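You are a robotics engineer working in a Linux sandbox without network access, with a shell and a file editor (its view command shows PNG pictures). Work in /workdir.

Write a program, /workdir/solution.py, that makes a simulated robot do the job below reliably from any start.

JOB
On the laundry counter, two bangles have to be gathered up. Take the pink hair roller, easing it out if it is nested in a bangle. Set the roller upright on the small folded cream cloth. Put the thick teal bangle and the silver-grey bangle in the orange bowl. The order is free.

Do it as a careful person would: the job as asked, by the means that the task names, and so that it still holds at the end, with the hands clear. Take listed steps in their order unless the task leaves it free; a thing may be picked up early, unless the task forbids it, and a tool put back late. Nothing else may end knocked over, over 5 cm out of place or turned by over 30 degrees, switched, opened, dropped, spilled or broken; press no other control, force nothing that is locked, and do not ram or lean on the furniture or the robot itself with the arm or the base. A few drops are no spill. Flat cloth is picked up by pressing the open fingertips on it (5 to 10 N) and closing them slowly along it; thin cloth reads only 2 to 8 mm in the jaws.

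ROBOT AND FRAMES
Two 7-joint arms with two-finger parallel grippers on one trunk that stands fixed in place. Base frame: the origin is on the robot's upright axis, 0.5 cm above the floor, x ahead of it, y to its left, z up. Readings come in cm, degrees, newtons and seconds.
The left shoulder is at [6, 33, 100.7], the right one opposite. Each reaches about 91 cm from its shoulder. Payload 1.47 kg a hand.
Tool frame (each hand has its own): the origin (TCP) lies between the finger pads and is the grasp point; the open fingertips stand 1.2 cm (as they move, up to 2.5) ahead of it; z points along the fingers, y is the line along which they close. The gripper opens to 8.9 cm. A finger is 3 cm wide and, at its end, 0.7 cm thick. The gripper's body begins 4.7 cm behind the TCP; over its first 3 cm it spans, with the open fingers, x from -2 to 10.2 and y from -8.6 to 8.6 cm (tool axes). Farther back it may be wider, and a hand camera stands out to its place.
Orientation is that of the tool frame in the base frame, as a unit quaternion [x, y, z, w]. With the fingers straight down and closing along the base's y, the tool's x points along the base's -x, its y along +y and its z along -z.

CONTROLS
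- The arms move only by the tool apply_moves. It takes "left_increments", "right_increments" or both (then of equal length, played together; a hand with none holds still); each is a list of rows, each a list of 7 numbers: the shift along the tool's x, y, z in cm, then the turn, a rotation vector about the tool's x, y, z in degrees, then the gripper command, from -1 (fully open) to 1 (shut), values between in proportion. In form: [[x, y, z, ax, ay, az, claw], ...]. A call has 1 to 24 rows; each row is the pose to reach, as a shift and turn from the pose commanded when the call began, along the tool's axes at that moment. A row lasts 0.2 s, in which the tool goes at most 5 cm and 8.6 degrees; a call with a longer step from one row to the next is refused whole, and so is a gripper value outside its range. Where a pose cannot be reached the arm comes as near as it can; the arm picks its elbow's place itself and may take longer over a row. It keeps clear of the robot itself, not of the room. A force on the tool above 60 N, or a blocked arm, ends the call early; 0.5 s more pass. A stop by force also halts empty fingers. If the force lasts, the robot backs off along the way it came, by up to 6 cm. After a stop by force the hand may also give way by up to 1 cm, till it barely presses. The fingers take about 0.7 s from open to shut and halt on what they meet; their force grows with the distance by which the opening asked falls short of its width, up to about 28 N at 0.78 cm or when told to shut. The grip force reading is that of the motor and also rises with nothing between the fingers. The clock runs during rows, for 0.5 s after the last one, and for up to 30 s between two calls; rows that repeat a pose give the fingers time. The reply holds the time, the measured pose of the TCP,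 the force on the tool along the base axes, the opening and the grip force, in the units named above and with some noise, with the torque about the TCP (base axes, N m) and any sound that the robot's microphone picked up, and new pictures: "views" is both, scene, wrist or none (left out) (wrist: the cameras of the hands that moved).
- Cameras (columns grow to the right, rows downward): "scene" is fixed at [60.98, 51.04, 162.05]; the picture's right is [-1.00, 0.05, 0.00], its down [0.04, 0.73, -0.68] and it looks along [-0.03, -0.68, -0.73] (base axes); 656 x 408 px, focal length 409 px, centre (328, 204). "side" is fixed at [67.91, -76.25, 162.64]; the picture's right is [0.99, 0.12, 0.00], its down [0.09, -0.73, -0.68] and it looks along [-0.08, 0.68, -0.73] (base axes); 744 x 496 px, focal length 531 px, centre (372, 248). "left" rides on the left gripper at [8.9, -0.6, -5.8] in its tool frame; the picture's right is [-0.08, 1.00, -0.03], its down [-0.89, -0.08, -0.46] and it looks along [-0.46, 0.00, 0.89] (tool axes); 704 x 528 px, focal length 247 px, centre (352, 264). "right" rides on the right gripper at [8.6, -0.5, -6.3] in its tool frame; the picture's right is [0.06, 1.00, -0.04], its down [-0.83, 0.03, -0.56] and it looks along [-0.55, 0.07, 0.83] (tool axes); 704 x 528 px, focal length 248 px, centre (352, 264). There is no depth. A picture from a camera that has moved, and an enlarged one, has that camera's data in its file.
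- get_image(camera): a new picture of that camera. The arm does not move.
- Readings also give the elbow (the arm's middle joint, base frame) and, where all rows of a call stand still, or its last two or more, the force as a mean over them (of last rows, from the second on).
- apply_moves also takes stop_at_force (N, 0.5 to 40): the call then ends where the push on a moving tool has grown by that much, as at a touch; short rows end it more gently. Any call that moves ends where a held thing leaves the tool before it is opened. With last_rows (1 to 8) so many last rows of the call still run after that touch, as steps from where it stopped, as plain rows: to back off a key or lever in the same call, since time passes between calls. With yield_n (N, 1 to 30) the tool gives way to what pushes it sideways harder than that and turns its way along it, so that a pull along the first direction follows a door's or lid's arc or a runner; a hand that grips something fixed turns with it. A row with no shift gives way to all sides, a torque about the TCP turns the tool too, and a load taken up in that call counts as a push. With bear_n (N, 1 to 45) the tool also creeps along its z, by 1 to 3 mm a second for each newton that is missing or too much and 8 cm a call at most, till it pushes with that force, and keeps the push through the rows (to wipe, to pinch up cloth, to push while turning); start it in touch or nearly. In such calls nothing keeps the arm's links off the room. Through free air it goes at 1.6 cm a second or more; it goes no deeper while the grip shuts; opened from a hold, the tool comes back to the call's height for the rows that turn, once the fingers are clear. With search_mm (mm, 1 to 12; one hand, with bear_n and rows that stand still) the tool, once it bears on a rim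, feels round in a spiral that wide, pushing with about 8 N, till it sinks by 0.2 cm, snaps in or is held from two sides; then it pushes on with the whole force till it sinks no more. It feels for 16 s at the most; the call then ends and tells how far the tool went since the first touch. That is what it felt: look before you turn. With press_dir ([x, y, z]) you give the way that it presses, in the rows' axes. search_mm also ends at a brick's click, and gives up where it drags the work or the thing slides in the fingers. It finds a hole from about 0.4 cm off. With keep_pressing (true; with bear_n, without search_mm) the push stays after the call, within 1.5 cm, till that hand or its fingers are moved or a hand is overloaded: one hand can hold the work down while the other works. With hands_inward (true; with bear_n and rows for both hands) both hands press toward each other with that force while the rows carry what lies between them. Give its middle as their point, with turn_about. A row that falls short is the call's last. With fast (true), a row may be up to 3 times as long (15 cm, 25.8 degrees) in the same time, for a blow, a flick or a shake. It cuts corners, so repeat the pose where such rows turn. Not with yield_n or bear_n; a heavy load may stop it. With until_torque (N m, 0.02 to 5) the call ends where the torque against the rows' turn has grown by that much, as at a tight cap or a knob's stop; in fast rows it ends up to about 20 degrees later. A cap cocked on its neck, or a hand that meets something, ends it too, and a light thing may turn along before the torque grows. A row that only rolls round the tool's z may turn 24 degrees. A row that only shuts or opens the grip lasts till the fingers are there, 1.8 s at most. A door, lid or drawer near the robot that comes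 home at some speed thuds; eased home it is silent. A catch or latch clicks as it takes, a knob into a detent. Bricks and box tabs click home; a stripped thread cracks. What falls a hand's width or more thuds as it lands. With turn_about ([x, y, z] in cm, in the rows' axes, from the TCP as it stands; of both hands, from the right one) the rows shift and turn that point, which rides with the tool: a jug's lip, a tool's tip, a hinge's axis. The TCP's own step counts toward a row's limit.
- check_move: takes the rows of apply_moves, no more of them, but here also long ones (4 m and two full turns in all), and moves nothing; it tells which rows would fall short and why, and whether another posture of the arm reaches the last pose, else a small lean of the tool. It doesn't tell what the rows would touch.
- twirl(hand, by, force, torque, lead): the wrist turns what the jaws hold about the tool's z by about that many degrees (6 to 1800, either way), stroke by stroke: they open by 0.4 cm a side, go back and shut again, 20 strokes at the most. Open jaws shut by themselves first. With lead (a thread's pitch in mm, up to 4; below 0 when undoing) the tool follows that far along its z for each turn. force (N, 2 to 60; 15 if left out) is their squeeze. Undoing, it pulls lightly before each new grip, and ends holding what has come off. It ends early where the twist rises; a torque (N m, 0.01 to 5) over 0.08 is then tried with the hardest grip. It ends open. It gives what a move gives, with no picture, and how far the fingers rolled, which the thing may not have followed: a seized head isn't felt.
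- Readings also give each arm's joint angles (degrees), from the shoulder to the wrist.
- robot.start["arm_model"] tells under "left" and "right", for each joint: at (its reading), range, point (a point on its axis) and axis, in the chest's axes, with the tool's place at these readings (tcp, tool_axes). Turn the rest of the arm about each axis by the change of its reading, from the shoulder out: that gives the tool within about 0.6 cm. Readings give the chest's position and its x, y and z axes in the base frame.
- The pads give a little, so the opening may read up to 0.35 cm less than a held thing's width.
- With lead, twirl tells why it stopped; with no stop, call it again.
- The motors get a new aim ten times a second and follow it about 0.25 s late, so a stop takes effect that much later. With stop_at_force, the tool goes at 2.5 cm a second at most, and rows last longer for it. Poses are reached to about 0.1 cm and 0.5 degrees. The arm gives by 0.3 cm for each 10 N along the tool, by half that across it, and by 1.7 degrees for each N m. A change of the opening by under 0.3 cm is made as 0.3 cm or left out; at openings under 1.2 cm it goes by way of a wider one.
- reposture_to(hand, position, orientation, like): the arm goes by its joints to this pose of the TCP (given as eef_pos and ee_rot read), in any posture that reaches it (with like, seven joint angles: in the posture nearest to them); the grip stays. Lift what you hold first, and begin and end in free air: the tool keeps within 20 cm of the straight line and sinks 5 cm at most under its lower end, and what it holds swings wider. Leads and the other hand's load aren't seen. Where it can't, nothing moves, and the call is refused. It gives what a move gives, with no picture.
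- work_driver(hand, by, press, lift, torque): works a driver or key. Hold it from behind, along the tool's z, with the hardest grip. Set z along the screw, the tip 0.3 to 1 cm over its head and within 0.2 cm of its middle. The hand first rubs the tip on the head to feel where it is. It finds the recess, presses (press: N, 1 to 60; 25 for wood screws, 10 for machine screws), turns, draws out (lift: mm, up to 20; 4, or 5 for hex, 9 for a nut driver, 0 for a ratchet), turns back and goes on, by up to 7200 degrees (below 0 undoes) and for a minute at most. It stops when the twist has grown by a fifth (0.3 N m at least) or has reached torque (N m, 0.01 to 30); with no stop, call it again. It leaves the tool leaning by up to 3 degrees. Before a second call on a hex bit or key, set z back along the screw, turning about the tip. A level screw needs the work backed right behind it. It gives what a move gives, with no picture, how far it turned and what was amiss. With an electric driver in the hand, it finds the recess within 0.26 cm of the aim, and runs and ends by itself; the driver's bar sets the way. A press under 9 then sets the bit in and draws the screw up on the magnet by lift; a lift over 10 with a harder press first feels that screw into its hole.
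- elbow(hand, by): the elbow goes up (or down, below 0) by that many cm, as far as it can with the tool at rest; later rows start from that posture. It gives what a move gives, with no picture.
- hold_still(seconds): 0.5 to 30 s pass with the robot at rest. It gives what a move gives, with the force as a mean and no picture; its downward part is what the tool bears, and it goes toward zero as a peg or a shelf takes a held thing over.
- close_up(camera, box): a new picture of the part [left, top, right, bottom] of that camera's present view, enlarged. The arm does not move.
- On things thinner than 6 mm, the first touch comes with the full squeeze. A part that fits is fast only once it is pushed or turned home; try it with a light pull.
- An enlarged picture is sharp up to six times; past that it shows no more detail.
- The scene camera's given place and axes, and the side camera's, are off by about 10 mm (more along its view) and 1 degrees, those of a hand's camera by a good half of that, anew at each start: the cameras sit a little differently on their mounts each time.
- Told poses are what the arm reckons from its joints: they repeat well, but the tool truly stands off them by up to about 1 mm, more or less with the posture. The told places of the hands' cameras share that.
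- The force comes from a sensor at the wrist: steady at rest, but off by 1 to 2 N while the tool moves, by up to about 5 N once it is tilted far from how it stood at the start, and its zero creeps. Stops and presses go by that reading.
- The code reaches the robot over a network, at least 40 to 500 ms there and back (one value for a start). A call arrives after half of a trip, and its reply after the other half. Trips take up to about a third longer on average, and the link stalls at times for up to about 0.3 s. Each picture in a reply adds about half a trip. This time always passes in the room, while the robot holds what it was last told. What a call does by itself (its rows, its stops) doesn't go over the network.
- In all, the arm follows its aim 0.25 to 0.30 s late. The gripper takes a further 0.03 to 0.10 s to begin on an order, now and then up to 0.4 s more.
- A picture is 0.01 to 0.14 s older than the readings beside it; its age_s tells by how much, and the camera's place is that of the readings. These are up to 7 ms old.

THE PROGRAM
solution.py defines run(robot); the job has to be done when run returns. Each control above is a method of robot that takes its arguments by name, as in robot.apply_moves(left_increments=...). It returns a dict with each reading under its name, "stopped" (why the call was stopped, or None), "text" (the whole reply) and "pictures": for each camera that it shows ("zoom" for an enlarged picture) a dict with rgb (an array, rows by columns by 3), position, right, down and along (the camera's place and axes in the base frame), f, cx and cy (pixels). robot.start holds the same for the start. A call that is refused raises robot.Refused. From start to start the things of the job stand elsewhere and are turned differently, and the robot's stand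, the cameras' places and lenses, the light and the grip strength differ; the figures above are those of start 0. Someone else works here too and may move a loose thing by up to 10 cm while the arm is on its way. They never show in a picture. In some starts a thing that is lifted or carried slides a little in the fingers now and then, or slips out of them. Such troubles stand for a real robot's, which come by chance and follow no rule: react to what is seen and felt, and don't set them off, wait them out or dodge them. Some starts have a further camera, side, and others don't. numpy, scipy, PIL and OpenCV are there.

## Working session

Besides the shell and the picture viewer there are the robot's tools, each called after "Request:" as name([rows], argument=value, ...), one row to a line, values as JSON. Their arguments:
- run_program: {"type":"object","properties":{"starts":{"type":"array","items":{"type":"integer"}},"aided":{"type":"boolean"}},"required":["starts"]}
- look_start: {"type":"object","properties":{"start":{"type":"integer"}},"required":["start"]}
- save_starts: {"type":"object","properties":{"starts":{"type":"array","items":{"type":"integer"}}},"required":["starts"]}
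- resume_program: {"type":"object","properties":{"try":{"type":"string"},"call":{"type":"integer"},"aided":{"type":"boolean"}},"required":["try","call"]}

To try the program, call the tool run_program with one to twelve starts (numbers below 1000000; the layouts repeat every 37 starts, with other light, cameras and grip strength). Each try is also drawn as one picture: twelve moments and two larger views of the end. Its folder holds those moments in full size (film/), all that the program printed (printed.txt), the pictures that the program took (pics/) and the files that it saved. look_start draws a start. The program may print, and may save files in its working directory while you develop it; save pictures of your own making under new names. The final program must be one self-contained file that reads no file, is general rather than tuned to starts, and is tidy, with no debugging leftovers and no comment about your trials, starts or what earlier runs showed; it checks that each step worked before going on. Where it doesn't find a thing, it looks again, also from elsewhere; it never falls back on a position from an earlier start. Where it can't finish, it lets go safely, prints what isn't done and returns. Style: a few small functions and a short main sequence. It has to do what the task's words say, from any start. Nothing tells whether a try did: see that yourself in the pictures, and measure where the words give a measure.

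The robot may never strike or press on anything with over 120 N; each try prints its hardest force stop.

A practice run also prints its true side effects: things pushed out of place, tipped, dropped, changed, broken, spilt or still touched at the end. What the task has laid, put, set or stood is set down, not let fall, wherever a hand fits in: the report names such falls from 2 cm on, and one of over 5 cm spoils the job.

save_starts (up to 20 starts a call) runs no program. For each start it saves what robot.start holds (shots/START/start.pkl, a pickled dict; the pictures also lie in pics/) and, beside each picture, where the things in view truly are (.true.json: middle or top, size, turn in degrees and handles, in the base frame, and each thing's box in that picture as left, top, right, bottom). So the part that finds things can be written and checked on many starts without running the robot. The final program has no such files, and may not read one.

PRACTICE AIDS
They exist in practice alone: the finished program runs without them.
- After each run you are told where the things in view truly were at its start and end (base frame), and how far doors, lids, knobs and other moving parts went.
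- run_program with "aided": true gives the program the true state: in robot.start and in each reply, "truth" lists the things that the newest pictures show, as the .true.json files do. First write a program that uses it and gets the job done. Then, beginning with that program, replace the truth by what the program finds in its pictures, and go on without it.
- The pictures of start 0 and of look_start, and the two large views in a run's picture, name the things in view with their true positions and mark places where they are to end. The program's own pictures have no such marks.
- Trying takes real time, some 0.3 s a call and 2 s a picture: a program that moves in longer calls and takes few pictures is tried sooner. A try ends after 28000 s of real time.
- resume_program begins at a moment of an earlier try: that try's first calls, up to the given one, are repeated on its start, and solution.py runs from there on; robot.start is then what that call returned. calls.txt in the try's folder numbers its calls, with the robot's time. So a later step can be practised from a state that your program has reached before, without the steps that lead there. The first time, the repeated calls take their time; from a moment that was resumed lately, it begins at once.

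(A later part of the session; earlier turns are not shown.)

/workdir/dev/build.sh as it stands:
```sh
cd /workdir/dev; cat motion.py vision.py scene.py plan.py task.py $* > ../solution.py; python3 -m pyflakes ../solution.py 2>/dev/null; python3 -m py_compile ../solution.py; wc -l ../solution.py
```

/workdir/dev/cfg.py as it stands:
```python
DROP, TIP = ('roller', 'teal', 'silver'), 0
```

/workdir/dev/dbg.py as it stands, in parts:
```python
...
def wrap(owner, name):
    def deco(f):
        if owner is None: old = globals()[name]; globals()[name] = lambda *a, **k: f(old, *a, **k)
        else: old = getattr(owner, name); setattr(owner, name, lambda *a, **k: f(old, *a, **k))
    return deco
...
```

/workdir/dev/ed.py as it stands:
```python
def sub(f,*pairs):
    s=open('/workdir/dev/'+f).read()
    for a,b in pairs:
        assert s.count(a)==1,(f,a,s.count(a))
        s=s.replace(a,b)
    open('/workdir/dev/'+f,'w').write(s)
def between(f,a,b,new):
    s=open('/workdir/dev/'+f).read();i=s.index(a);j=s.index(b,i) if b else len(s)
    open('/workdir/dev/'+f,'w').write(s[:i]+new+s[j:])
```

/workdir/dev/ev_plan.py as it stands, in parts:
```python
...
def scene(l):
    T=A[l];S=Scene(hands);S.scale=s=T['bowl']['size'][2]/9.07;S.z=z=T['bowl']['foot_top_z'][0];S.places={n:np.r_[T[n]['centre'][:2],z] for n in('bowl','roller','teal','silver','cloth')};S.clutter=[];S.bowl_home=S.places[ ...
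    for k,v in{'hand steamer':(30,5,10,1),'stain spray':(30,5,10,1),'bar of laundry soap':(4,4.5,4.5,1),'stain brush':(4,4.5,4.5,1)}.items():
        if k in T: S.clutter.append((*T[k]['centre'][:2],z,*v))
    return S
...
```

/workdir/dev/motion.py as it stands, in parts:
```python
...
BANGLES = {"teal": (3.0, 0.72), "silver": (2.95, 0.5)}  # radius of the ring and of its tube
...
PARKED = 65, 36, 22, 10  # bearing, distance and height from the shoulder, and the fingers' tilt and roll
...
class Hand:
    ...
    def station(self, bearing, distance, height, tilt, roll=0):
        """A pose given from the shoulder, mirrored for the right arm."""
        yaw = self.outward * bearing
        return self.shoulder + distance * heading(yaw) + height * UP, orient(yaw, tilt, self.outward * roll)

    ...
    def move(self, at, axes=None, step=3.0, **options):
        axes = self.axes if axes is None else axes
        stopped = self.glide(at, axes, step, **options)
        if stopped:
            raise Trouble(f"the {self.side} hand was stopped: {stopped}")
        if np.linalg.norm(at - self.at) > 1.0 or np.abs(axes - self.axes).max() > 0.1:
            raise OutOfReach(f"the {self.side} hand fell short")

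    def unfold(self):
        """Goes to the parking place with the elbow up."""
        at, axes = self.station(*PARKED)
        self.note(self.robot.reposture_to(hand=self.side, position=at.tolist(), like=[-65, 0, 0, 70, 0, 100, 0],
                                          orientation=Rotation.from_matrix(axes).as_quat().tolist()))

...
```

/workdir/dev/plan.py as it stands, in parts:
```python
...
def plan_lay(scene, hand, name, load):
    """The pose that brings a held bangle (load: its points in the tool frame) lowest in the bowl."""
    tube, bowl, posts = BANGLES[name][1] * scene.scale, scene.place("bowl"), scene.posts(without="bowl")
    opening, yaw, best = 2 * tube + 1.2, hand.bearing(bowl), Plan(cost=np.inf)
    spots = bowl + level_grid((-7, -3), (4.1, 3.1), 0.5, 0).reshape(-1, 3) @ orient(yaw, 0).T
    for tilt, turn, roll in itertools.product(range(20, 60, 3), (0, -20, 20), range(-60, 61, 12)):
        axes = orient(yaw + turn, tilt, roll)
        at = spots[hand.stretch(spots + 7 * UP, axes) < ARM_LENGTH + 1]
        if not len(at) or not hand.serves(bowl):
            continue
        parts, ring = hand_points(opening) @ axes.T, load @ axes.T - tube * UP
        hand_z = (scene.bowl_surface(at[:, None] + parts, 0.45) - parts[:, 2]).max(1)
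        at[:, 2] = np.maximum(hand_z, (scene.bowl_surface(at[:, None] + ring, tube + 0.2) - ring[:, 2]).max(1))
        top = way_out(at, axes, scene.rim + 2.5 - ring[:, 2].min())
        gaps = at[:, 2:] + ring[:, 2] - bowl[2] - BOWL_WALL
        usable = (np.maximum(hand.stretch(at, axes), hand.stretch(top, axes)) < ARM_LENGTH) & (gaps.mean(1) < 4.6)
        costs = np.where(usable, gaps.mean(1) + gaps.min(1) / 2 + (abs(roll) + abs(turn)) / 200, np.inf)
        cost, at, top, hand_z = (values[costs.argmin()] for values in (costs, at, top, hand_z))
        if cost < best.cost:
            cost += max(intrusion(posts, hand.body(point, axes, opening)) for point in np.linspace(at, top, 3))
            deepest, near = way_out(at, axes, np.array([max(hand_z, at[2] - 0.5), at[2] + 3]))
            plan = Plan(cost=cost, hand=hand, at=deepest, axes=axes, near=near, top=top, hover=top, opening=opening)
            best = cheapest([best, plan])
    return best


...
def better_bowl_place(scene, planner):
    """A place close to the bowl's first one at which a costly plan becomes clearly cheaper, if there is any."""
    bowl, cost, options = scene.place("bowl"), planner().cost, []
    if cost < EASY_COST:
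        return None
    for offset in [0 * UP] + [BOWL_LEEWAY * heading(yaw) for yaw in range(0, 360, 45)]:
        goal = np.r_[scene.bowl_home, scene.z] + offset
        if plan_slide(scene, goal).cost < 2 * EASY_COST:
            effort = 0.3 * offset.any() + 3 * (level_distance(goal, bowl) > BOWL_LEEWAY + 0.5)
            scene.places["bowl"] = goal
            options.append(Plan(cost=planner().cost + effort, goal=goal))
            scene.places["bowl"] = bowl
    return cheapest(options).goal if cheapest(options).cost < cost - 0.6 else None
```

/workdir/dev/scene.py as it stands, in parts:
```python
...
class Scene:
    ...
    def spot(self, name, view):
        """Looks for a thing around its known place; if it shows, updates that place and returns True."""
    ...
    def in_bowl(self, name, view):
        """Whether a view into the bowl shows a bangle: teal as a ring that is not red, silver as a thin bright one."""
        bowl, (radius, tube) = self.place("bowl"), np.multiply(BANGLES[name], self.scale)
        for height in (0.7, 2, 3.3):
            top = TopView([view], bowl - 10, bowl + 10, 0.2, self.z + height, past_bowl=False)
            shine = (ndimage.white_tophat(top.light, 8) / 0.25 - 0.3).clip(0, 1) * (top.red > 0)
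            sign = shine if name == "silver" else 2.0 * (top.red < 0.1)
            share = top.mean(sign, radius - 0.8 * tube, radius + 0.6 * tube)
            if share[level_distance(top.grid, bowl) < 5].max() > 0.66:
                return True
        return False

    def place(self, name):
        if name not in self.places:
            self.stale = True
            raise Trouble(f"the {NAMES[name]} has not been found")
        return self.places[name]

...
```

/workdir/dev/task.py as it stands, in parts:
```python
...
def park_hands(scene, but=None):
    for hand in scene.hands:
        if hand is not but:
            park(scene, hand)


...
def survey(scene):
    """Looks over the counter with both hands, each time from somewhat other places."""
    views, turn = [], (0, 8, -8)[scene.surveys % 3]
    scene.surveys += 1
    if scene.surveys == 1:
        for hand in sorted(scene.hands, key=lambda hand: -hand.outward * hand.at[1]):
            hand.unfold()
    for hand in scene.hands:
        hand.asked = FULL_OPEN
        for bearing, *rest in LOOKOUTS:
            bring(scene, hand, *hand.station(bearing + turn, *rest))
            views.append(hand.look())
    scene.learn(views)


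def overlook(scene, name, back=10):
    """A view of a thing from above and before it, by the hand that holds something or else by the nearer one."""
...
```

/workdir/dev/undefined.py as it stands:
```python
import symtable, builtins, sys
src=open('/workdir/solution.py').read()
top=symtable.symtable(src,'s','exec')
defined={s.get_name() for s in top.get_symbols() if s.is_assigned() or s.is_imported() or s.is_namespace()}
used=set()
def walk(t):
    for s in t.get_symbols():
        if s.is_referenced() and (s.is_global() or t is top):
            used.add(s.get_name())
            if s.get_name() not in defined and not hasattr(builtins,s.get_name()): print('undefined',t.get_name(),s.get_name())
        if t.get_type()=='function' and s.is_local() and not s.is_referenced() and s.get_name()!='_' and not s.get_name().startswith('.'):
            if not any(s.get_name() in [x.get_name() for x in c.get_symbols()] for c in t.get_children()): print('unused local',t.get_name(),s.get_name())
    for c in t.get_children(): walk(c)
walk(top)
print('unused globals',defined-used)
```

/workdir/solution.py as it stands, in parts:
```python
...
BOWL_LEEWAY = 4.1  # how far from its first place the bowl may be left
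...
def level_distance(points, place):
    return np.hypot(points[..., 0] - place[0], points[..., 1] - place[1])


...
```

View /workdir/runs/020_start3742/film.png

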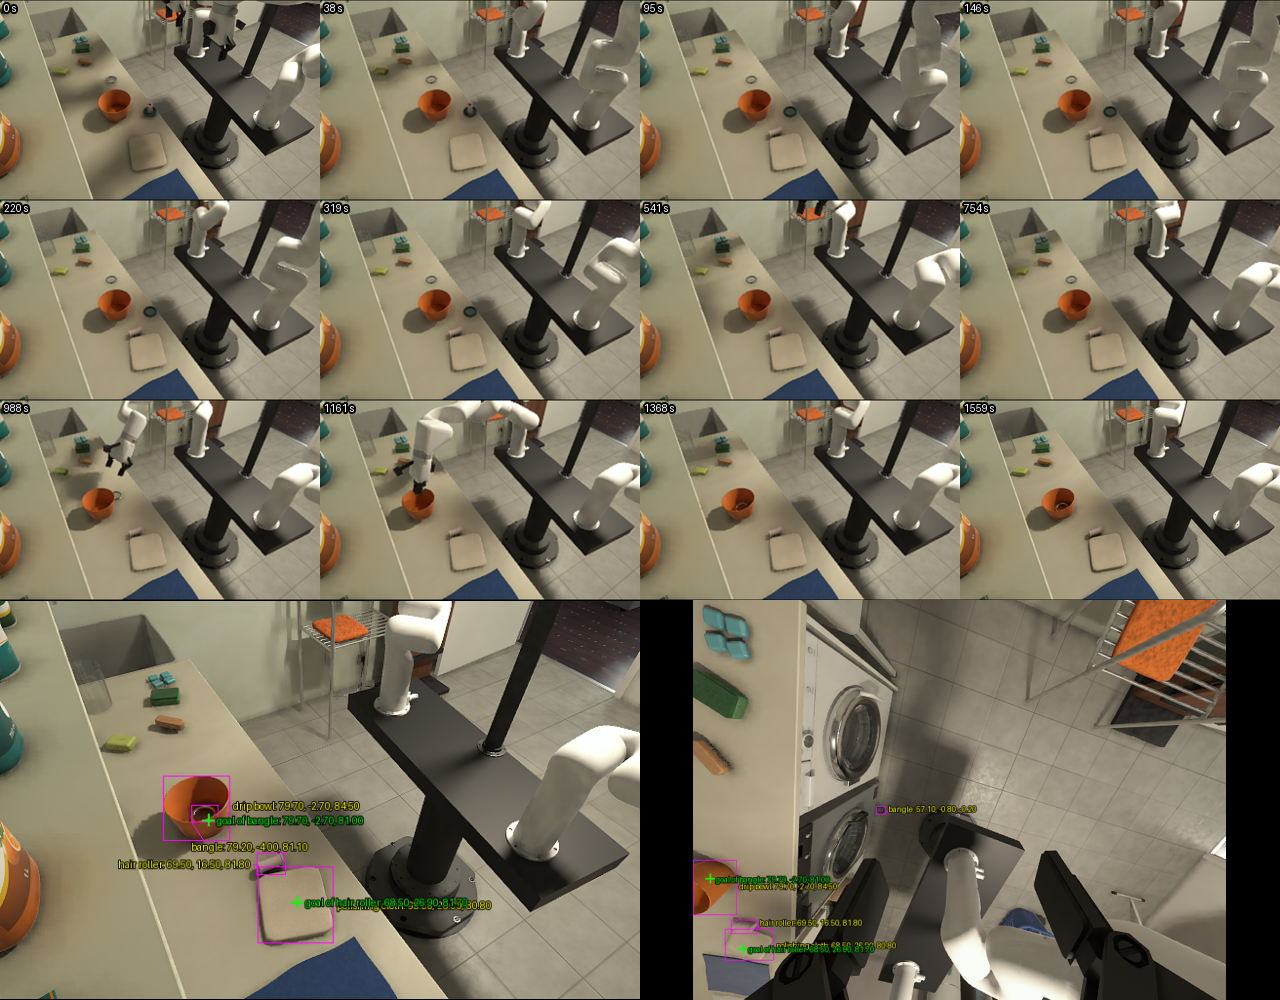

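```bash
cd /workdir/runs; sed -n 28,40p 017_start3753/calls.txt | cut -c1-120; printf 'def run(robot):\n    print(sorted(robot.start))\n    robot.get_image(camera="scene")\n' > /workdir/solution.py; cat /workdir/dev/upset.txt | cut -c1-300
```

```text
28 64.0 s apply_moves
29 69.6 s apply_moves
30 69.9 s get_image
31 73.6 s apply_moves
32 78.7 s apply_moves
33 79.1 s get_image
34 81.8 s apply_moves
35 83.6 s apply_moves
36 86.6 s apply_moves
37 87.0 s get_image
38 89.5 s apply_moves
39 94.5 s apply_moves
40 94.8 s get_image
1
2
3
4
0 || bowl@88 r0.1 t5.4[slide 4 home 4 -> 2.8 24s] s3.0[slide 4 home 0 -> 1.0 26s] || bowl@89 r0.1 t7.7[slide 9 home 0 -> 1.0 25s] s1.0 || bowl@86 r0.1 t3.6[stay] s3.6[stay]
5
6 || bowl@97 r0.1 tinf[stay] sinf[stay] || bowl@95 r0.1 tinf[stay] sinf[stay] || silver@63 s4.6[slide 4 home 4 -> 1.5 24s] || teal@74 r0.1 t4.6[slide 4 home 4 -> 1.5 42s]
8
9
7 || bowl@87 r0.1 t5.8[slide 4 home 4 -> 2.7 59s] s2.7[slide 4 home 0 -> 1.3 29s] || bowl@87 r0.1 t5.6[slide 3 home 4 -> 3.1 53s] s3.2[slide 4 home 0 -> 1.3 30s]
10
11
12 || bowl@86 r0.2 t3.4[slide 3 home 4 -> 1.2 48s] s1.2 || bowl@93 r0.2 tinf[slide 12 home 4 -> 1.0 50s] s1.0
13 || bowl@87 r0.1 t4.5[slide 3 home 4 -> 2.3 56s] s2.2 || bowl@90 r0.1 tinf[slide 11 home 4 -> 1.1 53s] s0.8
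14
15
16 || bowl@87 r0.6 t4.6[slide 4 home 4 -> 1.4 28s] s1.4 || bowl@91 r0.6 tinf[slide 10 home 0 -> 1.2 22s] s1.1
17 || bowl@85 r0.7 t4.2[stay] s4.2[stay]
18
20 || bowl@86 r0.3 t5.2[slide 9 home 0 -> 1.1 49s] s1.0
19 || bowl@85 r1.0 t4.3[stay] s4.3[stay] || cloth@94 rinf[stay]
21
22 || bowl@94 r0.3 tinf[stay] sinf[stay] || bowl@92 r0.3 tinf[slide 9 home 4 -> 2.2 33s] s2.2 || silver@71 s5.6[slide 4 home 4 -> 2.2 18s] || teal@60 r0.3 t5.6[slide 4 home 4 -> 2.2 24s]
24
25
26
27
23 || bowl@93 r0.1 tinf[slide 12 home 4 -> 1.4 34s] s1.3 || bowl@87 r0.1 t4.8[slide 3 home 4 -> 3.1 41s] s3.1[slide 3 home 4 -> 1.3 28s] || silver@66 s4.3[slide 4 home 4 -> 1.3 31s] || teal@52 r0.1 t4.3[slide 4 home 4 -> 1.4 37s]
28
30 || bowl@85 r0.1 t2.2 s3.3[slide 4 home 4 -> 1.1 25s]
29 || bowl@88 r0.1 t6.5[slide 14 home 4 -> 1.1 26s] s1.0 || bowl@83 r0.1 t2.4 s2.5[stay]
31
33
32 || bowl@82 r0.1 t5.4[slide 9 home 0 -> 1.2 31s] s1.1 || bowl@83 r0.1 t3.2[slide 4 home 4 -> 1.1 30s] s1.1
35 || bowl@89 r0.2 tinf[slide 14 home 4 -> 1.0 32s] s0.9
34 || bowl@86 r0.1 t5.2[stay] s5.3[slide 4 home 4 -> 4.2 24s] || bowl@87 r0.1 t5.9[slide 3 home 4 -> 4.6 21s] s4.2[slide 3 home 4 -> 2.1 19s] || silver@37 s5.2[slide 4 home 4 -> 1.9 19s] || teal@69 r0.1 t5.2[slide 4 home 4 -> 2.0 17s]
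36 || bowl@85 r0.1 t3.6[slide 2 home 4 -> 2.0 41s] s2.0
```

Request:
resume_program(try="017_start3753", call=35, aided=true)

```text
start 3753: the program ran to its end; ended at 84 s after 1 calls; force stops 0; side effects: none; picture: runs/021_start3753/film.png
truly, at the start (base frame, cm): hair roller middle [89.1, 15.1, 83.5], turned -151.0 degrees; polishing cloth middle [75.3, 26.1, 81.3], turned 96.0 degrees; bangle middle [89.1, 15.1, 81.4], turned -151.0 degrees; drip bowl middle [82.4, 5.0, 84.9], turned 107.0 degrees; bangle middle [71.4, -21.2, 81.2], turned 171.0 degrees
truly, at the end (base frame, cm): hair roller middle [89.1, 15.1, 83.5], turned -151.0 degrees; polishing cloth middle [75.3, 26.1, 81.3], turned 96.0 degrees; bangle middle [89.1, 15.1, 81.4], turned -151.0 degrees; drip bowl middle [91.4, 3.7, 84.9], turned 108.0 degrees; bangle middle [71.4, -21.2, 81.2], turned 171.0 degrees; lint roller middle [97.2, 24.2, 83.1], turned -89.0 degrees; hand steamer middle [100.1, -8.0, 93.2], turned -32.0 degrees; pair of sports socks middle [98.2, 42.6, 83.1], turned -123.0 degrees; tumble dryer water tank middle [64.2, 22.5, 70.4], slid to 0.0 (shut 0.0, open 18.5); pair of sports socks middle [94.2, 53.2, 83.1], turned -113.0 degrees; flannel middle [71.7, 51.0, 81.0], its own corners [[83.3, 64.3, 81.0], [59.3, 62.8, 81.0], [60.5, 38.5, 81.0], [84.6, 40.0, 81.0]], 100% lying open; thick bleach bottle middle [99.4, 19.8, 139.3], turned -95.0 degrees; tumble dryer program dial middle [57.9, 5.0, 71.1], turned to -0.0 degrees (shut 0.0, open 315.0); stain powder tub middle [101.0, -1.0, 132.9], turned -80.0 degrees
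truly, parts that move: tumble dryer water tank slides from 0 (shut) to 185 (open) mm: 0 at the start, 0 to 0 on the way, 0 at the end; tumble dryer program dial turns from 0 (shut) to 315 (open) degrees: -0 at the start, -0 to -0 on the way, -0 at the end; tumble dryer power button slides from 0 (shut) to 2 (open) mm: -0 at the start, -0 to -0 on the way, -0 at the end
['arm_model', 'chest axes', 'chest position', "left joints allow a turn about the tool's z of", 'left_ee_rot', 'left_eef_pos', 'left_elbow', 'left_ft_force', 'left_gripper_force', 'left_gripper_width', 'left_joint angles', 'left_moment', 'pictures', 'right_ee_rot', 'right_eef_pos', 'right_elbow', 'right_ft_force', 'right_gripper_force', 'right_gripper_width', 'right_joint angles', 'right_moment', 'stopped', 'text', 'time', 'truth']
```

```bash
cd /workdir/dev && python3 - <<'E'
from ed import *
sub('task.py',('''    if scene.surveys == 1:
        for hand in sorted(scene.hands, key=lambda hand: -hand.outward * hand.at[1]):
            hand.unfold()
''','''    if scene.z is not None:
        park_hands(scene)
    for hand in sorted(scene.hands, key=lambda hand: -hand.outward * hand.at[1]):
        hand.unfold()
'''))
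E
cat > resume.py <<'E'


# ---- dev-only: resumed mid-job, so draw the hand back first and recall the bowl's first place
@wrap(Scene, '__init__')
def _(old, self, hands):
    old(self, hands); self.bowl_home = np.array(HOME)
    for h in hands:
        if h.at[0] > 55: h.move(np.r_[50, h.at[1], h.at[2] + 4]); h.move(*h.station(*PARKED))
E
echo "HOME = 82.3, 5.05" > cfg.py; sh build.sh dbg.py resume.py cfg.py; grep -n " 91[02]\.[0-9] s\| 116[0-9]\.[0-9] s\| 117[0-3]\.[0-9] s" ../runs/020_start3742/calls.txt; grep " 7[0-9]\.[0-9] s\| 8[0-9]\.[0-9] s" ../runs/018_start3753/calls.txt; for d in 014_start3701 015_start3721 010_start2014 009_start1999; do grep "set_down/touch\|moved bowl" ../runs/$d/trace.txt | sed 's/ q \[.*\]//'| cut -c1-110; echo; done
```

```text
1051 ../solution.py
446:446 910.2 s apply_moves
447:447 912.3 s apply_moves
549:549 1160.9 s apply_moves
550:550 1161.0 s get_image
551:551 1165.3 s apply_moves
552:552 1168.4 s apply_moves
553:553 1170.3 s apply_moves
554:554 1171.5 s apply_moves
555:555 1173.0 s apply_moves
556:556 1173.2 s get_image
29 71.1 s apply_moves
30 71.4 s get_image
31 74.3 s apply_moves
32 79.4 s apply_moves
33 79.7 s get_image
34 82.5 s apply_moves
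35 84.4 s apply_moves
36 88.0 s apply_moves
37 88.3 s get_image
    l t 97.5 set_down/touch [ 81.7   19.1  102.78] w 3.4 F [0.1, 0.2, 0.2] stopped in row 22 (left hand): the 
      moved bowl [ 81.5 -22.5 100.4] -> [ 78.9 -28.5 100.4] tilt 0 in tool [ 5.9 11.1 19. ] -> [ 6.5 16.1  6. 
    r t 179.2 set_down/touch [ 80.33 -27.53  99.93] w 1.84 F [0.0, 0.0, 0.7]  
    r t 231.8 set_down/touch [ 80.68 -29.42 101.02] w 1.28 F [-0.2, -0.2, 0.5] stopped in row 15 (right hand):

    r t 88.0 set_down/touch [56.19 28.55 87.3 ] w 2.88 F [0.4, -0.6, 1.3] stopped in row 22 (right hand): the 
      moved bowl [76.9  4.2 85.4] -> [74.5 -0.3 85.4] tilt 0 in tool [-8.  31.4 13.4] -> [  0.  -10.3  13.1]
    r t 160.6 set_down/touch [75.85 -0.65 85.77] w 1.51 F [0.6, -0.3, 1.4] stopped in row 23 (right hand): the
    l t 223.0 set_down/touch [74.86 -1.49 86.3 ] w 1.04 F [-0.3, -0.4, 1.6] stopped in row 19 (left hand): the

      moved bowl [82.4  5.  84.9] -> [76.7 11.3 84.9] tilt 0 in tool [-5.  11.8 14.3] -> [-5.9 11.9 -1.5]
    l t 156.1 set_down/touch [74.78 26.19 87.02] w 2.92 F [-0.3, -0.1, 0.4] stopped in row 20 (left hand): the
    l t 203.2 set_down/touch [77.73 11.68 85.45] w 1.33 F [0.0, -0.1, -0.6] stopped in row 22 (left hand): the
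    l t 249.4 set_down/touch [77.49 11.71 85.66] w 0.92 F [-0.5, -0.3, -0.4] stopped in row 18 (left hand): th

    l t 105.6 set_down/touch [ 81.86  19.05 102.66] w 3.39 F [0.1, 0.1, -0.4]  
    l t 107.2 set_down/touch [ 81.81  19.03 102.67] w 3.39 F [0.5, -0.4, 0.5] stopped in row 3 (left hand): th
      moved bowl [ 81.5 -22.5 100.4] -> [ 82.9 -16.6 100.4] tilt 0 in tool [ 5.9 11.1 18.9] -> [12.3  6.1 10.7
    r t 176.1 set_down/touch [ 84.84 -15.64 101.33] w 1.87 F [-0.2, 0.1, 1.5] stopped in row 24 (right hand): 
    r t 229.9 set_down/touch [ 85.12 -15.64 101.11] w 1.13 F [0.0, -0.2, 1.7] stopped in row 19 (right hand): 
```

Request:
resume_program(try="017_start3753", call=35, aided=true)

```text
start 3753: the program ran to its end; ended at 354 s after 98 calls; force stops 0; side effects: none; picture: runs/022_start3753/film.png
truly, at the start (base frame, cm): hair roller middle [89.1, 15.1, 83.5], turned -151.0 degrees; polishing cloth middle [75.3, 26.1, 81.3], turned 96.0 degrees; bangle middle [89.1, 15.1, 81.4], turned -151.0 degrees; drip bowl middle [82.4, 5.0, 84.9], turned 107.0 degrees; bangle middle [71.4, -21.2, 81.2], turned 171.0 degrees
truly, at the end (base frame, cm): hair roller middle [75.0, 26.0, 84.6], turned -144.0 degrees; polishing cloth middle [75.3, 26.1, 81.3], turned 96.0 degrees; bangle middle [82.8, 3.8, 81.8], turned -165.0 degrees; drip bowl middle [82.4, 4.9, 84.9], turned 106.0 degrees; bangle middle [82.1, 4.1, 82.9], turned 162.0 degrees
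truly, parts that move: tumble dryer water tank slides from 0 (shut) to 185 (open) mm: 0 at the start, 0 to 0 on the way, 0 at the end; tumble dryer program dial turns from 0 (shut) to 315 (open) degrees: -0 at the start, -0 to -0 on the way, -0 at the end; laundry chest duster drawer slides from 0 (shut) to 365 (open) mm: 64.6 at the start, 64.6 to 64.6 on the way, 64.6 at the end; stain spray trigger turns from 0 (shut) to 20 (open) degrees: -0 at the start, -0 to -0 on the way, -0 at the end
The hair roller is upright on the cloth.
The teal bangle is in the bowl.
The silver bangle is in the bowl.
```

Request:
resume_program(try="018_start3753", call=35, aided=true)

```text
start 3753: the program ran to its end; ended at 349 s after 96 calls; force stops 0; side effects: none; picture: runs/023_start3753/film.png
truly, at the start (base frame, cm): hair roller middle [89.1, 15.1, 83.5], turned -151.0 degrees; polishing cloth middle [75.3, 26.1, 81.3], turned 96.0 degrees; bangle middle [89.1, 15.1, 81.4], turned -151.0 degrees; drip bowl middle [82.4, 5.0, 84.9], turned 107.0 degrees; bangle middle [71.4, -21.2, 81.2], turned 171.0 degrees
truly, at the end (base frame, cm): hair roller middle [75.0, 26.0, 84.6], turned -114.0 degrees; polishing cloth middle [75.3, 26.1, 81.3], turned 96.0 degrees; bangle middle [78.7, 4.5, 81.8], turned 171.0 degrees; drip bowl middle [78.3, 5.1, 84.9], turned 107.0 degrees; bangle middle [77.9, 6.3, 82.6], turned -155.0 degrees
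truly, parts that move: tumble dryer water tank slides from 0 (shut) to 185 (open) mm: 0 at the start, 0 to 0 on the way, 0 at the end; tumble dryer program dial turns from 0 (shut) to 315 (open) degrees: -0 at the start, -0 to -0 on the way, -0 at the end; tumble dryer power button slides from 0 (shut) to 2 (open) mm: -0 at the start, -0 to -0 on the way, -0 at the end; laundry chest duster drawer slides from 0 (shut) to 365 (open) mm: 64.6 at the start, 64.6 to 64.6 on the way, 64.6 at the end; stain spray trigger turns from 0 (shut) to 20 (open) degrees: -0 at the start, -0 to -0 on the way, -0 at the end
The hair roller is upright on the cloth.
The teal bangle is in the bowl.
The silver bangle is in the bowl.
```

```bash
printf 'def run(robot):\n    robot.hold_still(seconds=0.5)\n' > /workdir/solution.py; cd /workdir/dev
```

```text
(no output)
```

Request:
resume_program(try="020_start3742", call=550)

```text
start 3742: the program ran to its end; ended at 1162 s after 1 calls; force stops 0; side effects: roller tipped; jewellery on the floor; drip bowl was pushed out of place; jewellery is still touched; picture: runs/024_start3742/film.png
truly, at the start (base frame, cm): hair roller middle [58.9, 8.1, 83.1], turned -45.0 degrees; polishing cloth middle [68.5, 26.9, 80.8], turned -13.0 degrees; bangle middle [58.9, 8.1, 80.9], turned -45.0 degrees; drip bowl middle [73.3, 1.4, 84.5], turned -88.0 degrees; bangle middle [69.3, -22.5, 80.8], turned -43.0 degrees
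truly, at the end (base frame, cm): hair roller middle [69.5, 16.5, 81.8], turned -90.0 degrees; polishing cloth middle [68.5, 26.9, 80.8], turned -13.0 degrees; bangle middle [57.1, -0.8, -0.2], turned -89.0 degrees; drip bowl middle [79.7, -2.7, 84.5], turned -89.0 degrees; bangle middle [77.7, -5.0, 91.7], turned 170.0 degrees; hand steamer middle [101.1, -11.9, 92.7], turned -70.0 degrees; lint roller middle [101.1, 15.0, 82.7], turned -78.0 degrees; tumble dryer program dial middle [58.7, 5.2, 70.7], turned to -0.0 degrees (shut 0.0, open 315.0); tumble dryer water tank middle [64.7, 22.7, 70.0], slid to 0.0 (shut 0.0, open 18.4); washing machine soap drawer middle [73.0, -36.0, 70.1], slid to 0.0 (shut 0.0, open 18.4); stain brush middle [79.3, -43.7, 81.9], turned -41.0 degrees; stain powder tub middle [101.7, 0.0, 132.2], turned -79.0 degrees; bar of laundry soap middle [93.8, -40.9, 81.6], turned -34.0 degrees
truly, parts that move: tumble dryer program dial turns from 0 (shut) to 315 (open) degrees: -0 at the start, -0 to -0 on the way, -0 at the end; tumble dryer water tank slides from 0 (shut) to 184 (open) mm: 0 at the start, 0 to 0 on the way, 0 at the end; tumble dryer door turns from 0 (shut) to 130 (open) degrees: 0 at the start, 0 to 0 on the way, 0 at the end; washing machine soap drawer slides from 0 (shut) to 184 (open) mm: 0 at the start, 0 to 0 on the way, 0 at the end; washing machine program dial turns from 0 (shut) to 315 (open) degrees: -0 at the start, -0 to -0 on the way, -0 at the end
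```

```bash
cd /workdir/dev; sh build.sh; grep -A22 " r t 1130.2" ../runs/020_start3742/trace.txt | sed 's/the force on the tool changed.*//' | cut -c1-170
```

```text
972 ../solution.py
    r t 1130.2 set_down [78.19 -2.97 93.76] w 1.01 F [0.5, 0.2, -0.2] q [176 -76 -91  48 -88  76  34]  
  TROUBLE the right hand fell short
    r t 1132.5 back_off/grip [78.16 -2.93 93.76] w 0.95 F [0.4, 0.5, -0.5] q [176 -76 -91  48 -88  76  34]  
    r t 1135.9 approach/travel [78.18 -2.95 93.91] w 0.95 F [0.6, 0.5, -0.1] q [176 -76 -91  48 -88  76  34]  
  TROUBLE the right hand fell short
    r t 1141.8 approach/travel [ 47.68 -36.35 109.21] w 0.95 F [0.7, 0.6, -0.3] q [ 94 -69 -49 119 -64 104  75]  
    r t 1146.7 approach/travel [ 21.31 -65.77 122.53] w 0.92 F [0.8, 0.4, 0.0] q [ 60 -69 -29  92 -64 139  58]  
      moved silver [ 45.6 -37.9 106.6] -> [ 18.4 -65.4 120.1] tilt 42 in tool [-1.6  2.6  2.1] -> [-2.   2.5  2.1]
    r t 1150.1 approach [ 21.2  -65.69 122.7 ] w 0.92 F [0.6, 0.4, -0.2] q [-62 -24  -2  99  -1  95   1]  
    r t 1155.8 approach/travel [ 51.9  -32.06 107.8 ] w 0.92 F [0.7, 0.4, -0.2] q [-42 -22  38 121  14  61  16]  
      moved silver [ 18.3 -65.3 120.3] -> [ 49.6 -33.5 104.8] tilt 39 in tool [-2.   2.5  2.1] -> [-2.2  2.5  2.3]
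    r t 1160.9 approach/travel [78.54 -2.7  95.16] w 0.92 F [0.7, 0.3, -0.3] q [  7  60  41  45 -40  62  25]  
      moved silver [ 49.6 -33.5 104.8] -> [77.7 -5.  91.6] tilt 36 in tool [-2.2  2.5  2.3] -> [-2.5  2.4  2.6]
  search bowl 1 approach [79.82 -2.7  80.32] score 1 err [0.12 0.  ]
  plan bowl right cost 0.9 tilt 23 turn -0 roll 12 [80.56 -1.86 84.55]
    r t 1165.3 set_down [80.   -2.04 87.67] w 0.92 F [0.7, 0.7, -0.3] q [  9  68  38  42 -40  56  25]  
      moved silver [77.7 -5.  91.6] -> [79.1 -4.2 83.9] tilt 38 in tool [-2.5  2.4  2.6] -> [-2.6  2.3  2.8]
    r t 1168.4 set_down/touch [80.23 -2.04 86.49] w 0.92 F [0.3, 0.3, 0.2] q [ 10  69  37  40 -40  55  25] stopped in row 12 (right hand): 
    r t 1170.3 set_down/grip [80.21 -1.99 86.46] w 2.12 F [0.8, 0.3, -0.3] q [ 10  69  37  40 -40  55  25]  
      moved silver [79.3 -4.2 82.8] -> [79.2 -4.  81.1] tilt 0 in tool [-2.6  2.2  2.7] -> [-3.3  2.2  4.3]
    r t 1171.5 set_down [79.91 -2.07 87.56] w 2.12 F [0.6, 0.8, -0.1] q [  9  68  37  42 -40  56  25]  
    r t 1173.0 set_down [78.59 -2.69 95.1 ] w 2.12 F [0.4, 0.3, -0.2] q [  8  60  38  44 -37  61  24]  
  in_bowl silver True
```

```bash
cd /workdir/dev && python3 - <<'E'
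from ed import *
sub('plan.py',('''            effort = 0.3 * offset.any() + 3 * (level_distance(goal, bowl) > BOWL_LEEWAY + 0.5)
            scene.places["bowl"] = goal
            options.append(Plan(cost=planner().cost + effort, goal=goal))
''','''            scene.places["bowl"] = goal
            options.append(Plan(cost=planner().cost + 0.3 * offset.any(), goal=goal))
'''))
E
sh build.sh; python3 undefined.py | grep -v "unused local"; awk 'length>120' ../solution.py; sed -n '1,32p' ../solution.py; sed -n '/^def free_to_slide/,$p' ../solution.py
```

```text
971 ../solution.py
unused globals {'run'}
"""Stands the pink hair roller on the cream cloth and lays both bangles in the orange bowl.

Lengths are in cm and angles in degrees. The things' sizes are nominal; their scale is measured on the bowl.
"""
import functools
import itertools
from types import SimpleNamespace as Plan

import cv2
import numpy as np
from scipy import ndimage
from scipy.optimize import least_squares
from scipy.spatial.transform import Rotation

UP = np.array([0.0, 0.0, 1.0])
ARM_LENGTH, WRIST_BACK, WRIST_ASIDE = 64.5, 24.7, 7.6
PAD_HALF, PAD_THICK, FULL_OPEN, EMPTY = 1.55, 0.7, 8.9, 0.35
BOWL_FOOT, BOWL_RIM, BOWL_HEIGHT, BOWL_WALL = 6.0, 8.0, 9.05, 0.3
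ROLLER_RADIUS, ROLLER_HOLE, ROLLER_HEIGHT = 1.6, 0.66, 6.0
CLOTH_HALF, CLOTH_CORNER, CLOTH_HEIGHT = (7.2, 8.2), 2.5, 1.2
BANGLES = {"teal": (3.0, 0.72), "silver": (2.95, 0.5)}  # radius of the ring and of its tube
NAMES = {"roller": "hair roller", "cloth": "cloth", "bowl": "bowl", "teal": "teal bangle", "silver": "silver bangle"}
ATTEMPTS = 8
EASY_COST, WORST_COST = 2.5, 10  # the costs from which a plan is cramped, and from which it is not tried
LIKELY, SURE = 0.4, 0.52  # the scores from which a spot is worth a closer look, and from which it is the thing
BOWL_LEEWAY = 4.1  # how far from its first place the bowl may be left
WORK_AREA = (0, -92), (112, 92)
PARKED = 65, 36, 22, 10  # bearing, distance and height from the shoulder, and the fingers' tilt and roll
LOOKOUTS = ((68, 37, 24, 30, 0), (42, 37, 24, 30, 0), (14, 48, 25, 56, 10),
            (5, 46, 20, 25, 55), (-12, 52, 26, 60, 0), (-30, 50, 22, 38, -25))


def free_to_slide(scene, goal):
    """Whether the bowl can slide to a goal without closing in on another thing."""
    way = np.linspace(scene.place("bowl"), goal, 5)
    others = [(place, 16 if name == "cloth" else 11) for name, place in scene.places.items() if name != "bowl"]
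    return all(level_distance(way, place).min() > min(room * scene.scale, level_distance(way[0], place) - 0.3)
               for place, room in others + [(post, 12) for post in scene.clutter])


def plan_slide(scene, goal):
    """How to hold the bowl by a side of its rim, with the pads along its wall, and slide it to a goal."""
    if not free_to_slide(scene, goal):
        return Plan(cost=np.inf)
    bowl, posts, plans = scene.place("bowl"), scene.posts(without="bowl"), []
    flare = np.arctan2(BOWL_RIM - BOWL_FOOT, BOWL_HEIGHT)
    for hand, tilt, turn, side in itertools.product(scene.hands, range(35, 66, 5), range(-40, 41, 10), (1, -1)):
        yaw = hand.bearing(bowl) + turn
        axes = Rotation.from_rotvec(-side * flare * heading(yaw)).as_matrix() @ orient(yaw, tilt)
        hold = (scene.rim + 0.5 - scene.z) * UP + (BOWL_RIM * scene.scale - 0.1) * heading(yaw + side * 93)
        plan, end = (plan_visit(hand, posts, place + hold, axes, 3.4, 3.5, scene.rim + 9) for place in (bowl, goal))
        plan.cost, plan.end, plan.width = plan.cost + end.cost + abs(tilt - 45) / 40, end, 2 * BOWL_WALL
        plans.append(plan)
    return cheapest(plans)


def better_bowl_place(scene, planner):
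    """A place close to the bowl's first one at which a costly plan becomes clearly cheaper, if there is any."""
    bowl, cost, options = scene.place("bowl"), planner().cost, []
    if cost < EASY_COST:
        return None
    for offset in [0 * UP] + [BOWL_LEEWAY * heading(yaw) for yaw in range(0, 360, 45)]:
        goal = np.r_[scene.bowl_home, scene.z] + offset
        if plan_slide(scene, goal).cost < 2 * EASY_COST:
            scene.places["bowl"] = goal
            options.append(Plan(cost=planner().cost + 0.3 * offset.any(), goal=goal))
            scene.places["bowl"] = bowl
    return cheapest(options).goal if cheapest(options).cost < cost - 0.6 else None


# ---------------------------------------------------------------- getting about

def route(scene, hand, at, axes, limit, z):
    """The way to a pose with the hand drawn in to a distance from its shoulder and raised to z, and its cost."""
    def via(point, turned):
        moved = point - heading(hand.bearing(point)) * max(0, level_distance(point, hand.shoulder) - limit)
        return hand.within_reach(moved + max(0, z - point[2]) * UP, turned, ARM_LENGTH + 0.3), turned

    poses = [(hand.at, hand.axes), via(hand.at, hand.axes), via(at, axes), (at, axes)]
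    posts, worst = np.reshape(scene.posts(), (-1, 7)) + [0, 0, 0, 0, 1.5, 1.5, 0], 0
    for (start, start_axes), (end, end_axes) in zip(poses, poses[1:]):
        turn = Rotation.from_matrix(start_axes.T @ end_axes).as_rotvec()
        for part in np.linspace(0, 1, 20):
            pose = start + part * (end - start), start_axes @ Rotation.from_rotvec(part * turn).as_matrix()
            worst = max(worst, intrusion(posts, hand.body(*pose, hand.opening)))
    return Plan(cost=worst - limit / 200 + z / 2000, poses=poses[1:])


def travel(scene, hand, at, axes):
    """Goes to a pose by the best way past the things. A load stays low where it can, so that a slip does least harm."""
    heights = (0, scene.rim + 6, scene.rim + 9) if scene.z else (0,)
    way = cheapest(route(scene, hand, at, axes, limit, z) for limit in (99, 76, 70, 64, 58, 52) for z in heights
                   if z == 0 or z > min(at[2], hand.at[2]))
    for point, turned in way.poses:
        if np.linalg.norm(point - hand.at) > 0.4 or np.abs(turned - hand.axes).max() > 0.02:
            hand.move(point, turned, 2 if hand.taken else 4.5)


def park(scene, hand):
    try:
        travel(scene, hand, *hand.station(*PARKED))
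    except OutOfReach:
        hand.unfold()


def park_hands(scene, but=None):
    for hand in scene.hands:
        if hand is not but:
            park(scene, hand)


def bring(scene, hand, at, axes):
    """Takes a hand to a pose over the counter, with the other one parked."""
    park_hands(scene, but=hand)
    try:
        travel(scene, hand, at, axes)
    except OutOfReach:
        park(scene, hand)
        hand.unfold()
        travel(scene, hand, at, axes)


def survey(scene):
    """Looks over the counter with both hands, each time from somewhat other places."""
    views, turn = [], (0, 8, -8)[scene.surveys % 3]
    scene.surveys += 1
    if scene.z is not None:
        park_hands(scene)
    for hand in sorted(scene.hands, key=lambda hand: -hand.outward * hand.at[1]):
        hand.unfold()
    for hand in scene.hands:
        hand.asked = FULL_OPEN
        for bearing, *rest in LOOKOUTS:
            bring(scene, hand, *hand.station(bearing + turn, *rest))
            views.append(hand.look())
    scene.learn(views)


def overlook(scene, name, back=10):
    """A view of a thing from above and before it, by the hand that holds something or else by the nearer one."""
    place = scene.place(name)
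    hand = min(scene.hands, key=lambda hand: (not hand.serves(place), not hand.taken, level_distance(place, hand.at)))
    distance, yaw = level_distance(place, hand.shoulder), hand.bearing(place)
    back = min(back, distance - 34)
    axes = orient(yaw, np.clip(25 + 2 * back, 15, 55))
    bring(scene, hand, hand.within_reach(np.r_[place[:2], scene.rim + 11] - back * heading(yaw), axes), axes)
    return hand.look()


def relocate(scene, name, view):
    """Finds a thing near its known place, in this view or in one from further back."""
    if not scene.spot(name, view) and not scene.spot(name, overlook(scene, name, 17)):
        scene.mistaken.append((name, scene.places.pop(name)))
        scene.stale = True
        raise Trouble(f"the {NAMES[name]} is not where it was seen")


def approach(scene, name, planner):
    """Brings a hand over a thing, planning anew until the thing and the bowl show where the plan has them."""
    for _ in range(5):
        plan, planned, bowl = planner(), scene.place(name), scene.place("bowl")
        if plan.cost > WORST_COST:
            relocate(scene, name, overlook(scene, name))
            if level_distance(scene.places[name], planned) < 1:
                break
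            continue
        bring(scene, plan.hand, plan.hover, plan.axes)
        view = plan.hand.look()
        if name != "bowl":
            scene.spot("bowl", view)
        relocate(scene, name, view)
        shift = scene.places[name] - planned
        if np.linalg.norm(shift) < (2 if name == "cloth" else 0.4) and level_distance(scene.places["bowl"], bowl) < 1:
            if name != "cloth":
                plan.at, plan.near = plan.at + shift, plan.near + shift
            bring(scene, plan.hand, plan.hover, plan.axes)
            return plan
    scene.stale = True
    raise Trouble(f"there is no clear way to the {NAMES[name]}")


# ---------------------------------------------------------------- handling things

def grasp(scene, name, planner):
    """Shuts a hand on a thing and returns the plan that it went by."""
    plan = approach(scene, name, planner)
    hand, known = plan.hand, dict(scene.places)
    hand.tried.append(plan)
    hand.grip(plan.opening, 2)
    hand.move(plan.near, stop_at_force=5)
    view = hand.look()
    scene.spot("bowl", view)
    if not scene.spot(name, view) or any(level_distance(scene.places[key], known[key]) > 0.9 for key in known):
        raise Trouble(f"the {NAMES[name]} or the bowl does not show where it was")
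    if name not in BANGLES:
        hand.move(plan.at, step=0.5, stop_at_force=4)
    elif not hand.touch(plan.at - 1.2 * UP) or hand.at[2] > plan.at[2] + 0.65:
        raise Trouble(f"the fingers did not meet the counter at the {NAMES[name]}")
    plan.at = hand.at
    hand.grip(0)
    if not max(plan.width - 0.6, 0.1) < hand.opening < plan.width + 0.9:
        raise Trouble(f"the grip missed the {NAMES[name]}")
    return plan


def let_go(hand, plan):
    hand.taken = None
    hand.grip(plan.opening)
    hand.move(plan.near, step=0.6)
    hand.move(plan.top, step=2)


def make_room(scene, planner):
    """Slides the bowl a little if it is in a hand's way or too far to reach down into."""
    goal = better_bowl_place(scene, planner) if scene.slides < 3 else None
    if goal is not None:
        scene.slides += 1
        plan = grasp(scene, "bowl", lambda: plan_slide(scene, goal))
        plan.hand.move(plan.end.at, step=0.4, stop_at_force=10)
        scene.places["bowl"] = goal
        let_go(plan.hand, plan.end)


def take(scene, name, planner):
    """Eases a thing straight up and returns the hand that holds it."""
    make_room(scene, planner)
    plan = grasp(scene, name, planner)
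    plan.hand.taken = plan
    del scene.places[name]
    plan.hand.move(plan.near, step=0.5)
    return plan.hand


def set_down(hand, plan, under=0.0, over=np.inf):
    """Lowers what a hand holds till it touches, at most so far under or over the plan's pose, lets go and leaves."""
    hand.move(plan.near, stop_at_force=4)
    if hand.opening < EMPTY:
        raise Trouble(f"the {hand.side} hand has lost its load")
    if hand.touch(plan.at - under * UP) and hand.at[2] > plan.at[2] + over:
        hand.tried.append(plan)
        raise Trouble(f"the {hand.side} hand met something too high up to let go")
    let_go(hand, plan)


def put_back(scene):
    hand = scene.holder()
    if hand:
        bring(scene, hand, hand.taken.top, hand.taken.axes)
        set_down(hand, hand.taken, under=0.3)


def back_off(scene):
    """After trouble: finds out whether a hand still holds its load, and raises it clear of the things."""
    for hand in scene.hands:
        if hand.taken:
            hand.grip(0)
            if hand.opening < EMPTY:
                hand.taken = None
        if not hand.taken and hand.asked == 0:
            hand.grip(hand.opening + 1.5)
        if scene.z is not None and hand.at[2] < scene.rim + 2:
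            hand.move(hand.within_reach(hand.at + 2.5 * UP, hand.axes), step=0.6)
            hand.move(hand.within_reach(way_out(hand.at, hand.axes, scene.rim + 9), hand.axes), step=2)


# ---------------------------------------------------------------- the job

def stand_roller(scene, name):
    if scene.holder() or not scene.on_cloth(scene.place(name)):
        hand = scene.holder() or take(scene, name, lambda: plan_roller_move(scene))
        plan = approach(scene, "cloth", lambda: plan_roller(scene, hand, scene.cloth_top(), hand.taken.tilt))
        set_down(hand, plan, under=1.5, over=1.5)
        scene.places[name] = scene.cloth_top()
    view = overlook(scene, "cloth")
    relocate(scene, "cloth", view)
    relocate(scene, name, view)
    if not scene.on_cloth(scene.place(name)):
        raise Trouble("the roller does not stand on the cloth")


def stow_bangle(scene, name):
    if scene.holder() or name in scene.places:
        hand = scene.holder() or take(scene, name, lambda: plan_bangle_move(scene, name))
        set_down(hand, approach(scene, "bowl", lambda: plan_lay(scene, hand, name, hand.taken.load)))
        if scene.in_bowl(name, hand.look()):
            return
    view = overlook(scene, "bowl", 7)
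    if not scene.spot("bowl", view) or not scene.in_bowl(name, view):
        scene.stale = True
        raise Trouble(f"the {NAMES[name]} does not show in the bowl")


def persist(robot, scene, step, name):
    """Tries a step until it has worked, a few times at most, and tells whether it has."""
    for attempt in range(ATTEMPTS):
        try:
            back_off(scene)
            if scene.stale or attempt % 4 == 3 or (attempt == 0 and scene.holder()):
                put_back(scene)
                survey(scene)
            step(scene, name)
            return True
        except (Trouble, robot.Refused) as trouble:
            print("Trouble:", trouble)
    return False


def clear_hands(robot, scene):
    for action in (back_off, put_back, park_hands):
        try:
            action(scene)
        except (Trouble, robot.Refused) as trouble:
            print("Trouble in clearing the hands:", trouble)


def run(robot):
    scene, done = Scene([Hand(robot, "left"), Hand(robot, "right")]), {}
    for name in ("roller", "teal", "silver", "roller"):  # the roller again, to see that it still stands
        done[name] = persist(robot, scene, stow_bangle if name in BANGLES else stand_roller, name)
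    clear_hands(robot, scene)
    for name, worked in done.items():
        goal = "in the bowl" if name in BANGLES else "upright on the cloth"
        print(f"The {NAMES[name]} is {goal}." if worked else f"NOT DONE: the {NAMES[name]} has not been seen {goal}.")
```

```bash
cd /workdir/dev && python3 - <<'E'
from ed import *
sub('scene.py',('''        bowl, (radius, tube) = self.place("bowl"), np.multiply(BANGLES[name], self.scale)
''','''        if not self.spot("bowl", view):
            return False
        bowl, (radius, tube) = self.place("bowl"), np.multiply(BANGLES[name], self.scale)
'''))
sub('task.py',('''    view = overlook(scene, "bowl", 7)
    if not scene.spot("bowl", view) or not scene.in_bowl(name, view):
''','''    if not scene.in_bowl(name, overlook(scene, "bowl", 7)):
'''))
sub('plan.py',('at[2] + 3]))','at[2] + 3.5]))'))
E
sh build.sh; python3 undefined.py | grep -v "unused local"; awk 'length>120' ../solution.py; grep -n "open(\|truth\|pickle\|dev-only" ../solution.py; mkdir -p bak3; cp motion.py vision.py scene.py plan.py task.py bak3
```

```text
972 ../solution.py
unused globals {'run'}
```

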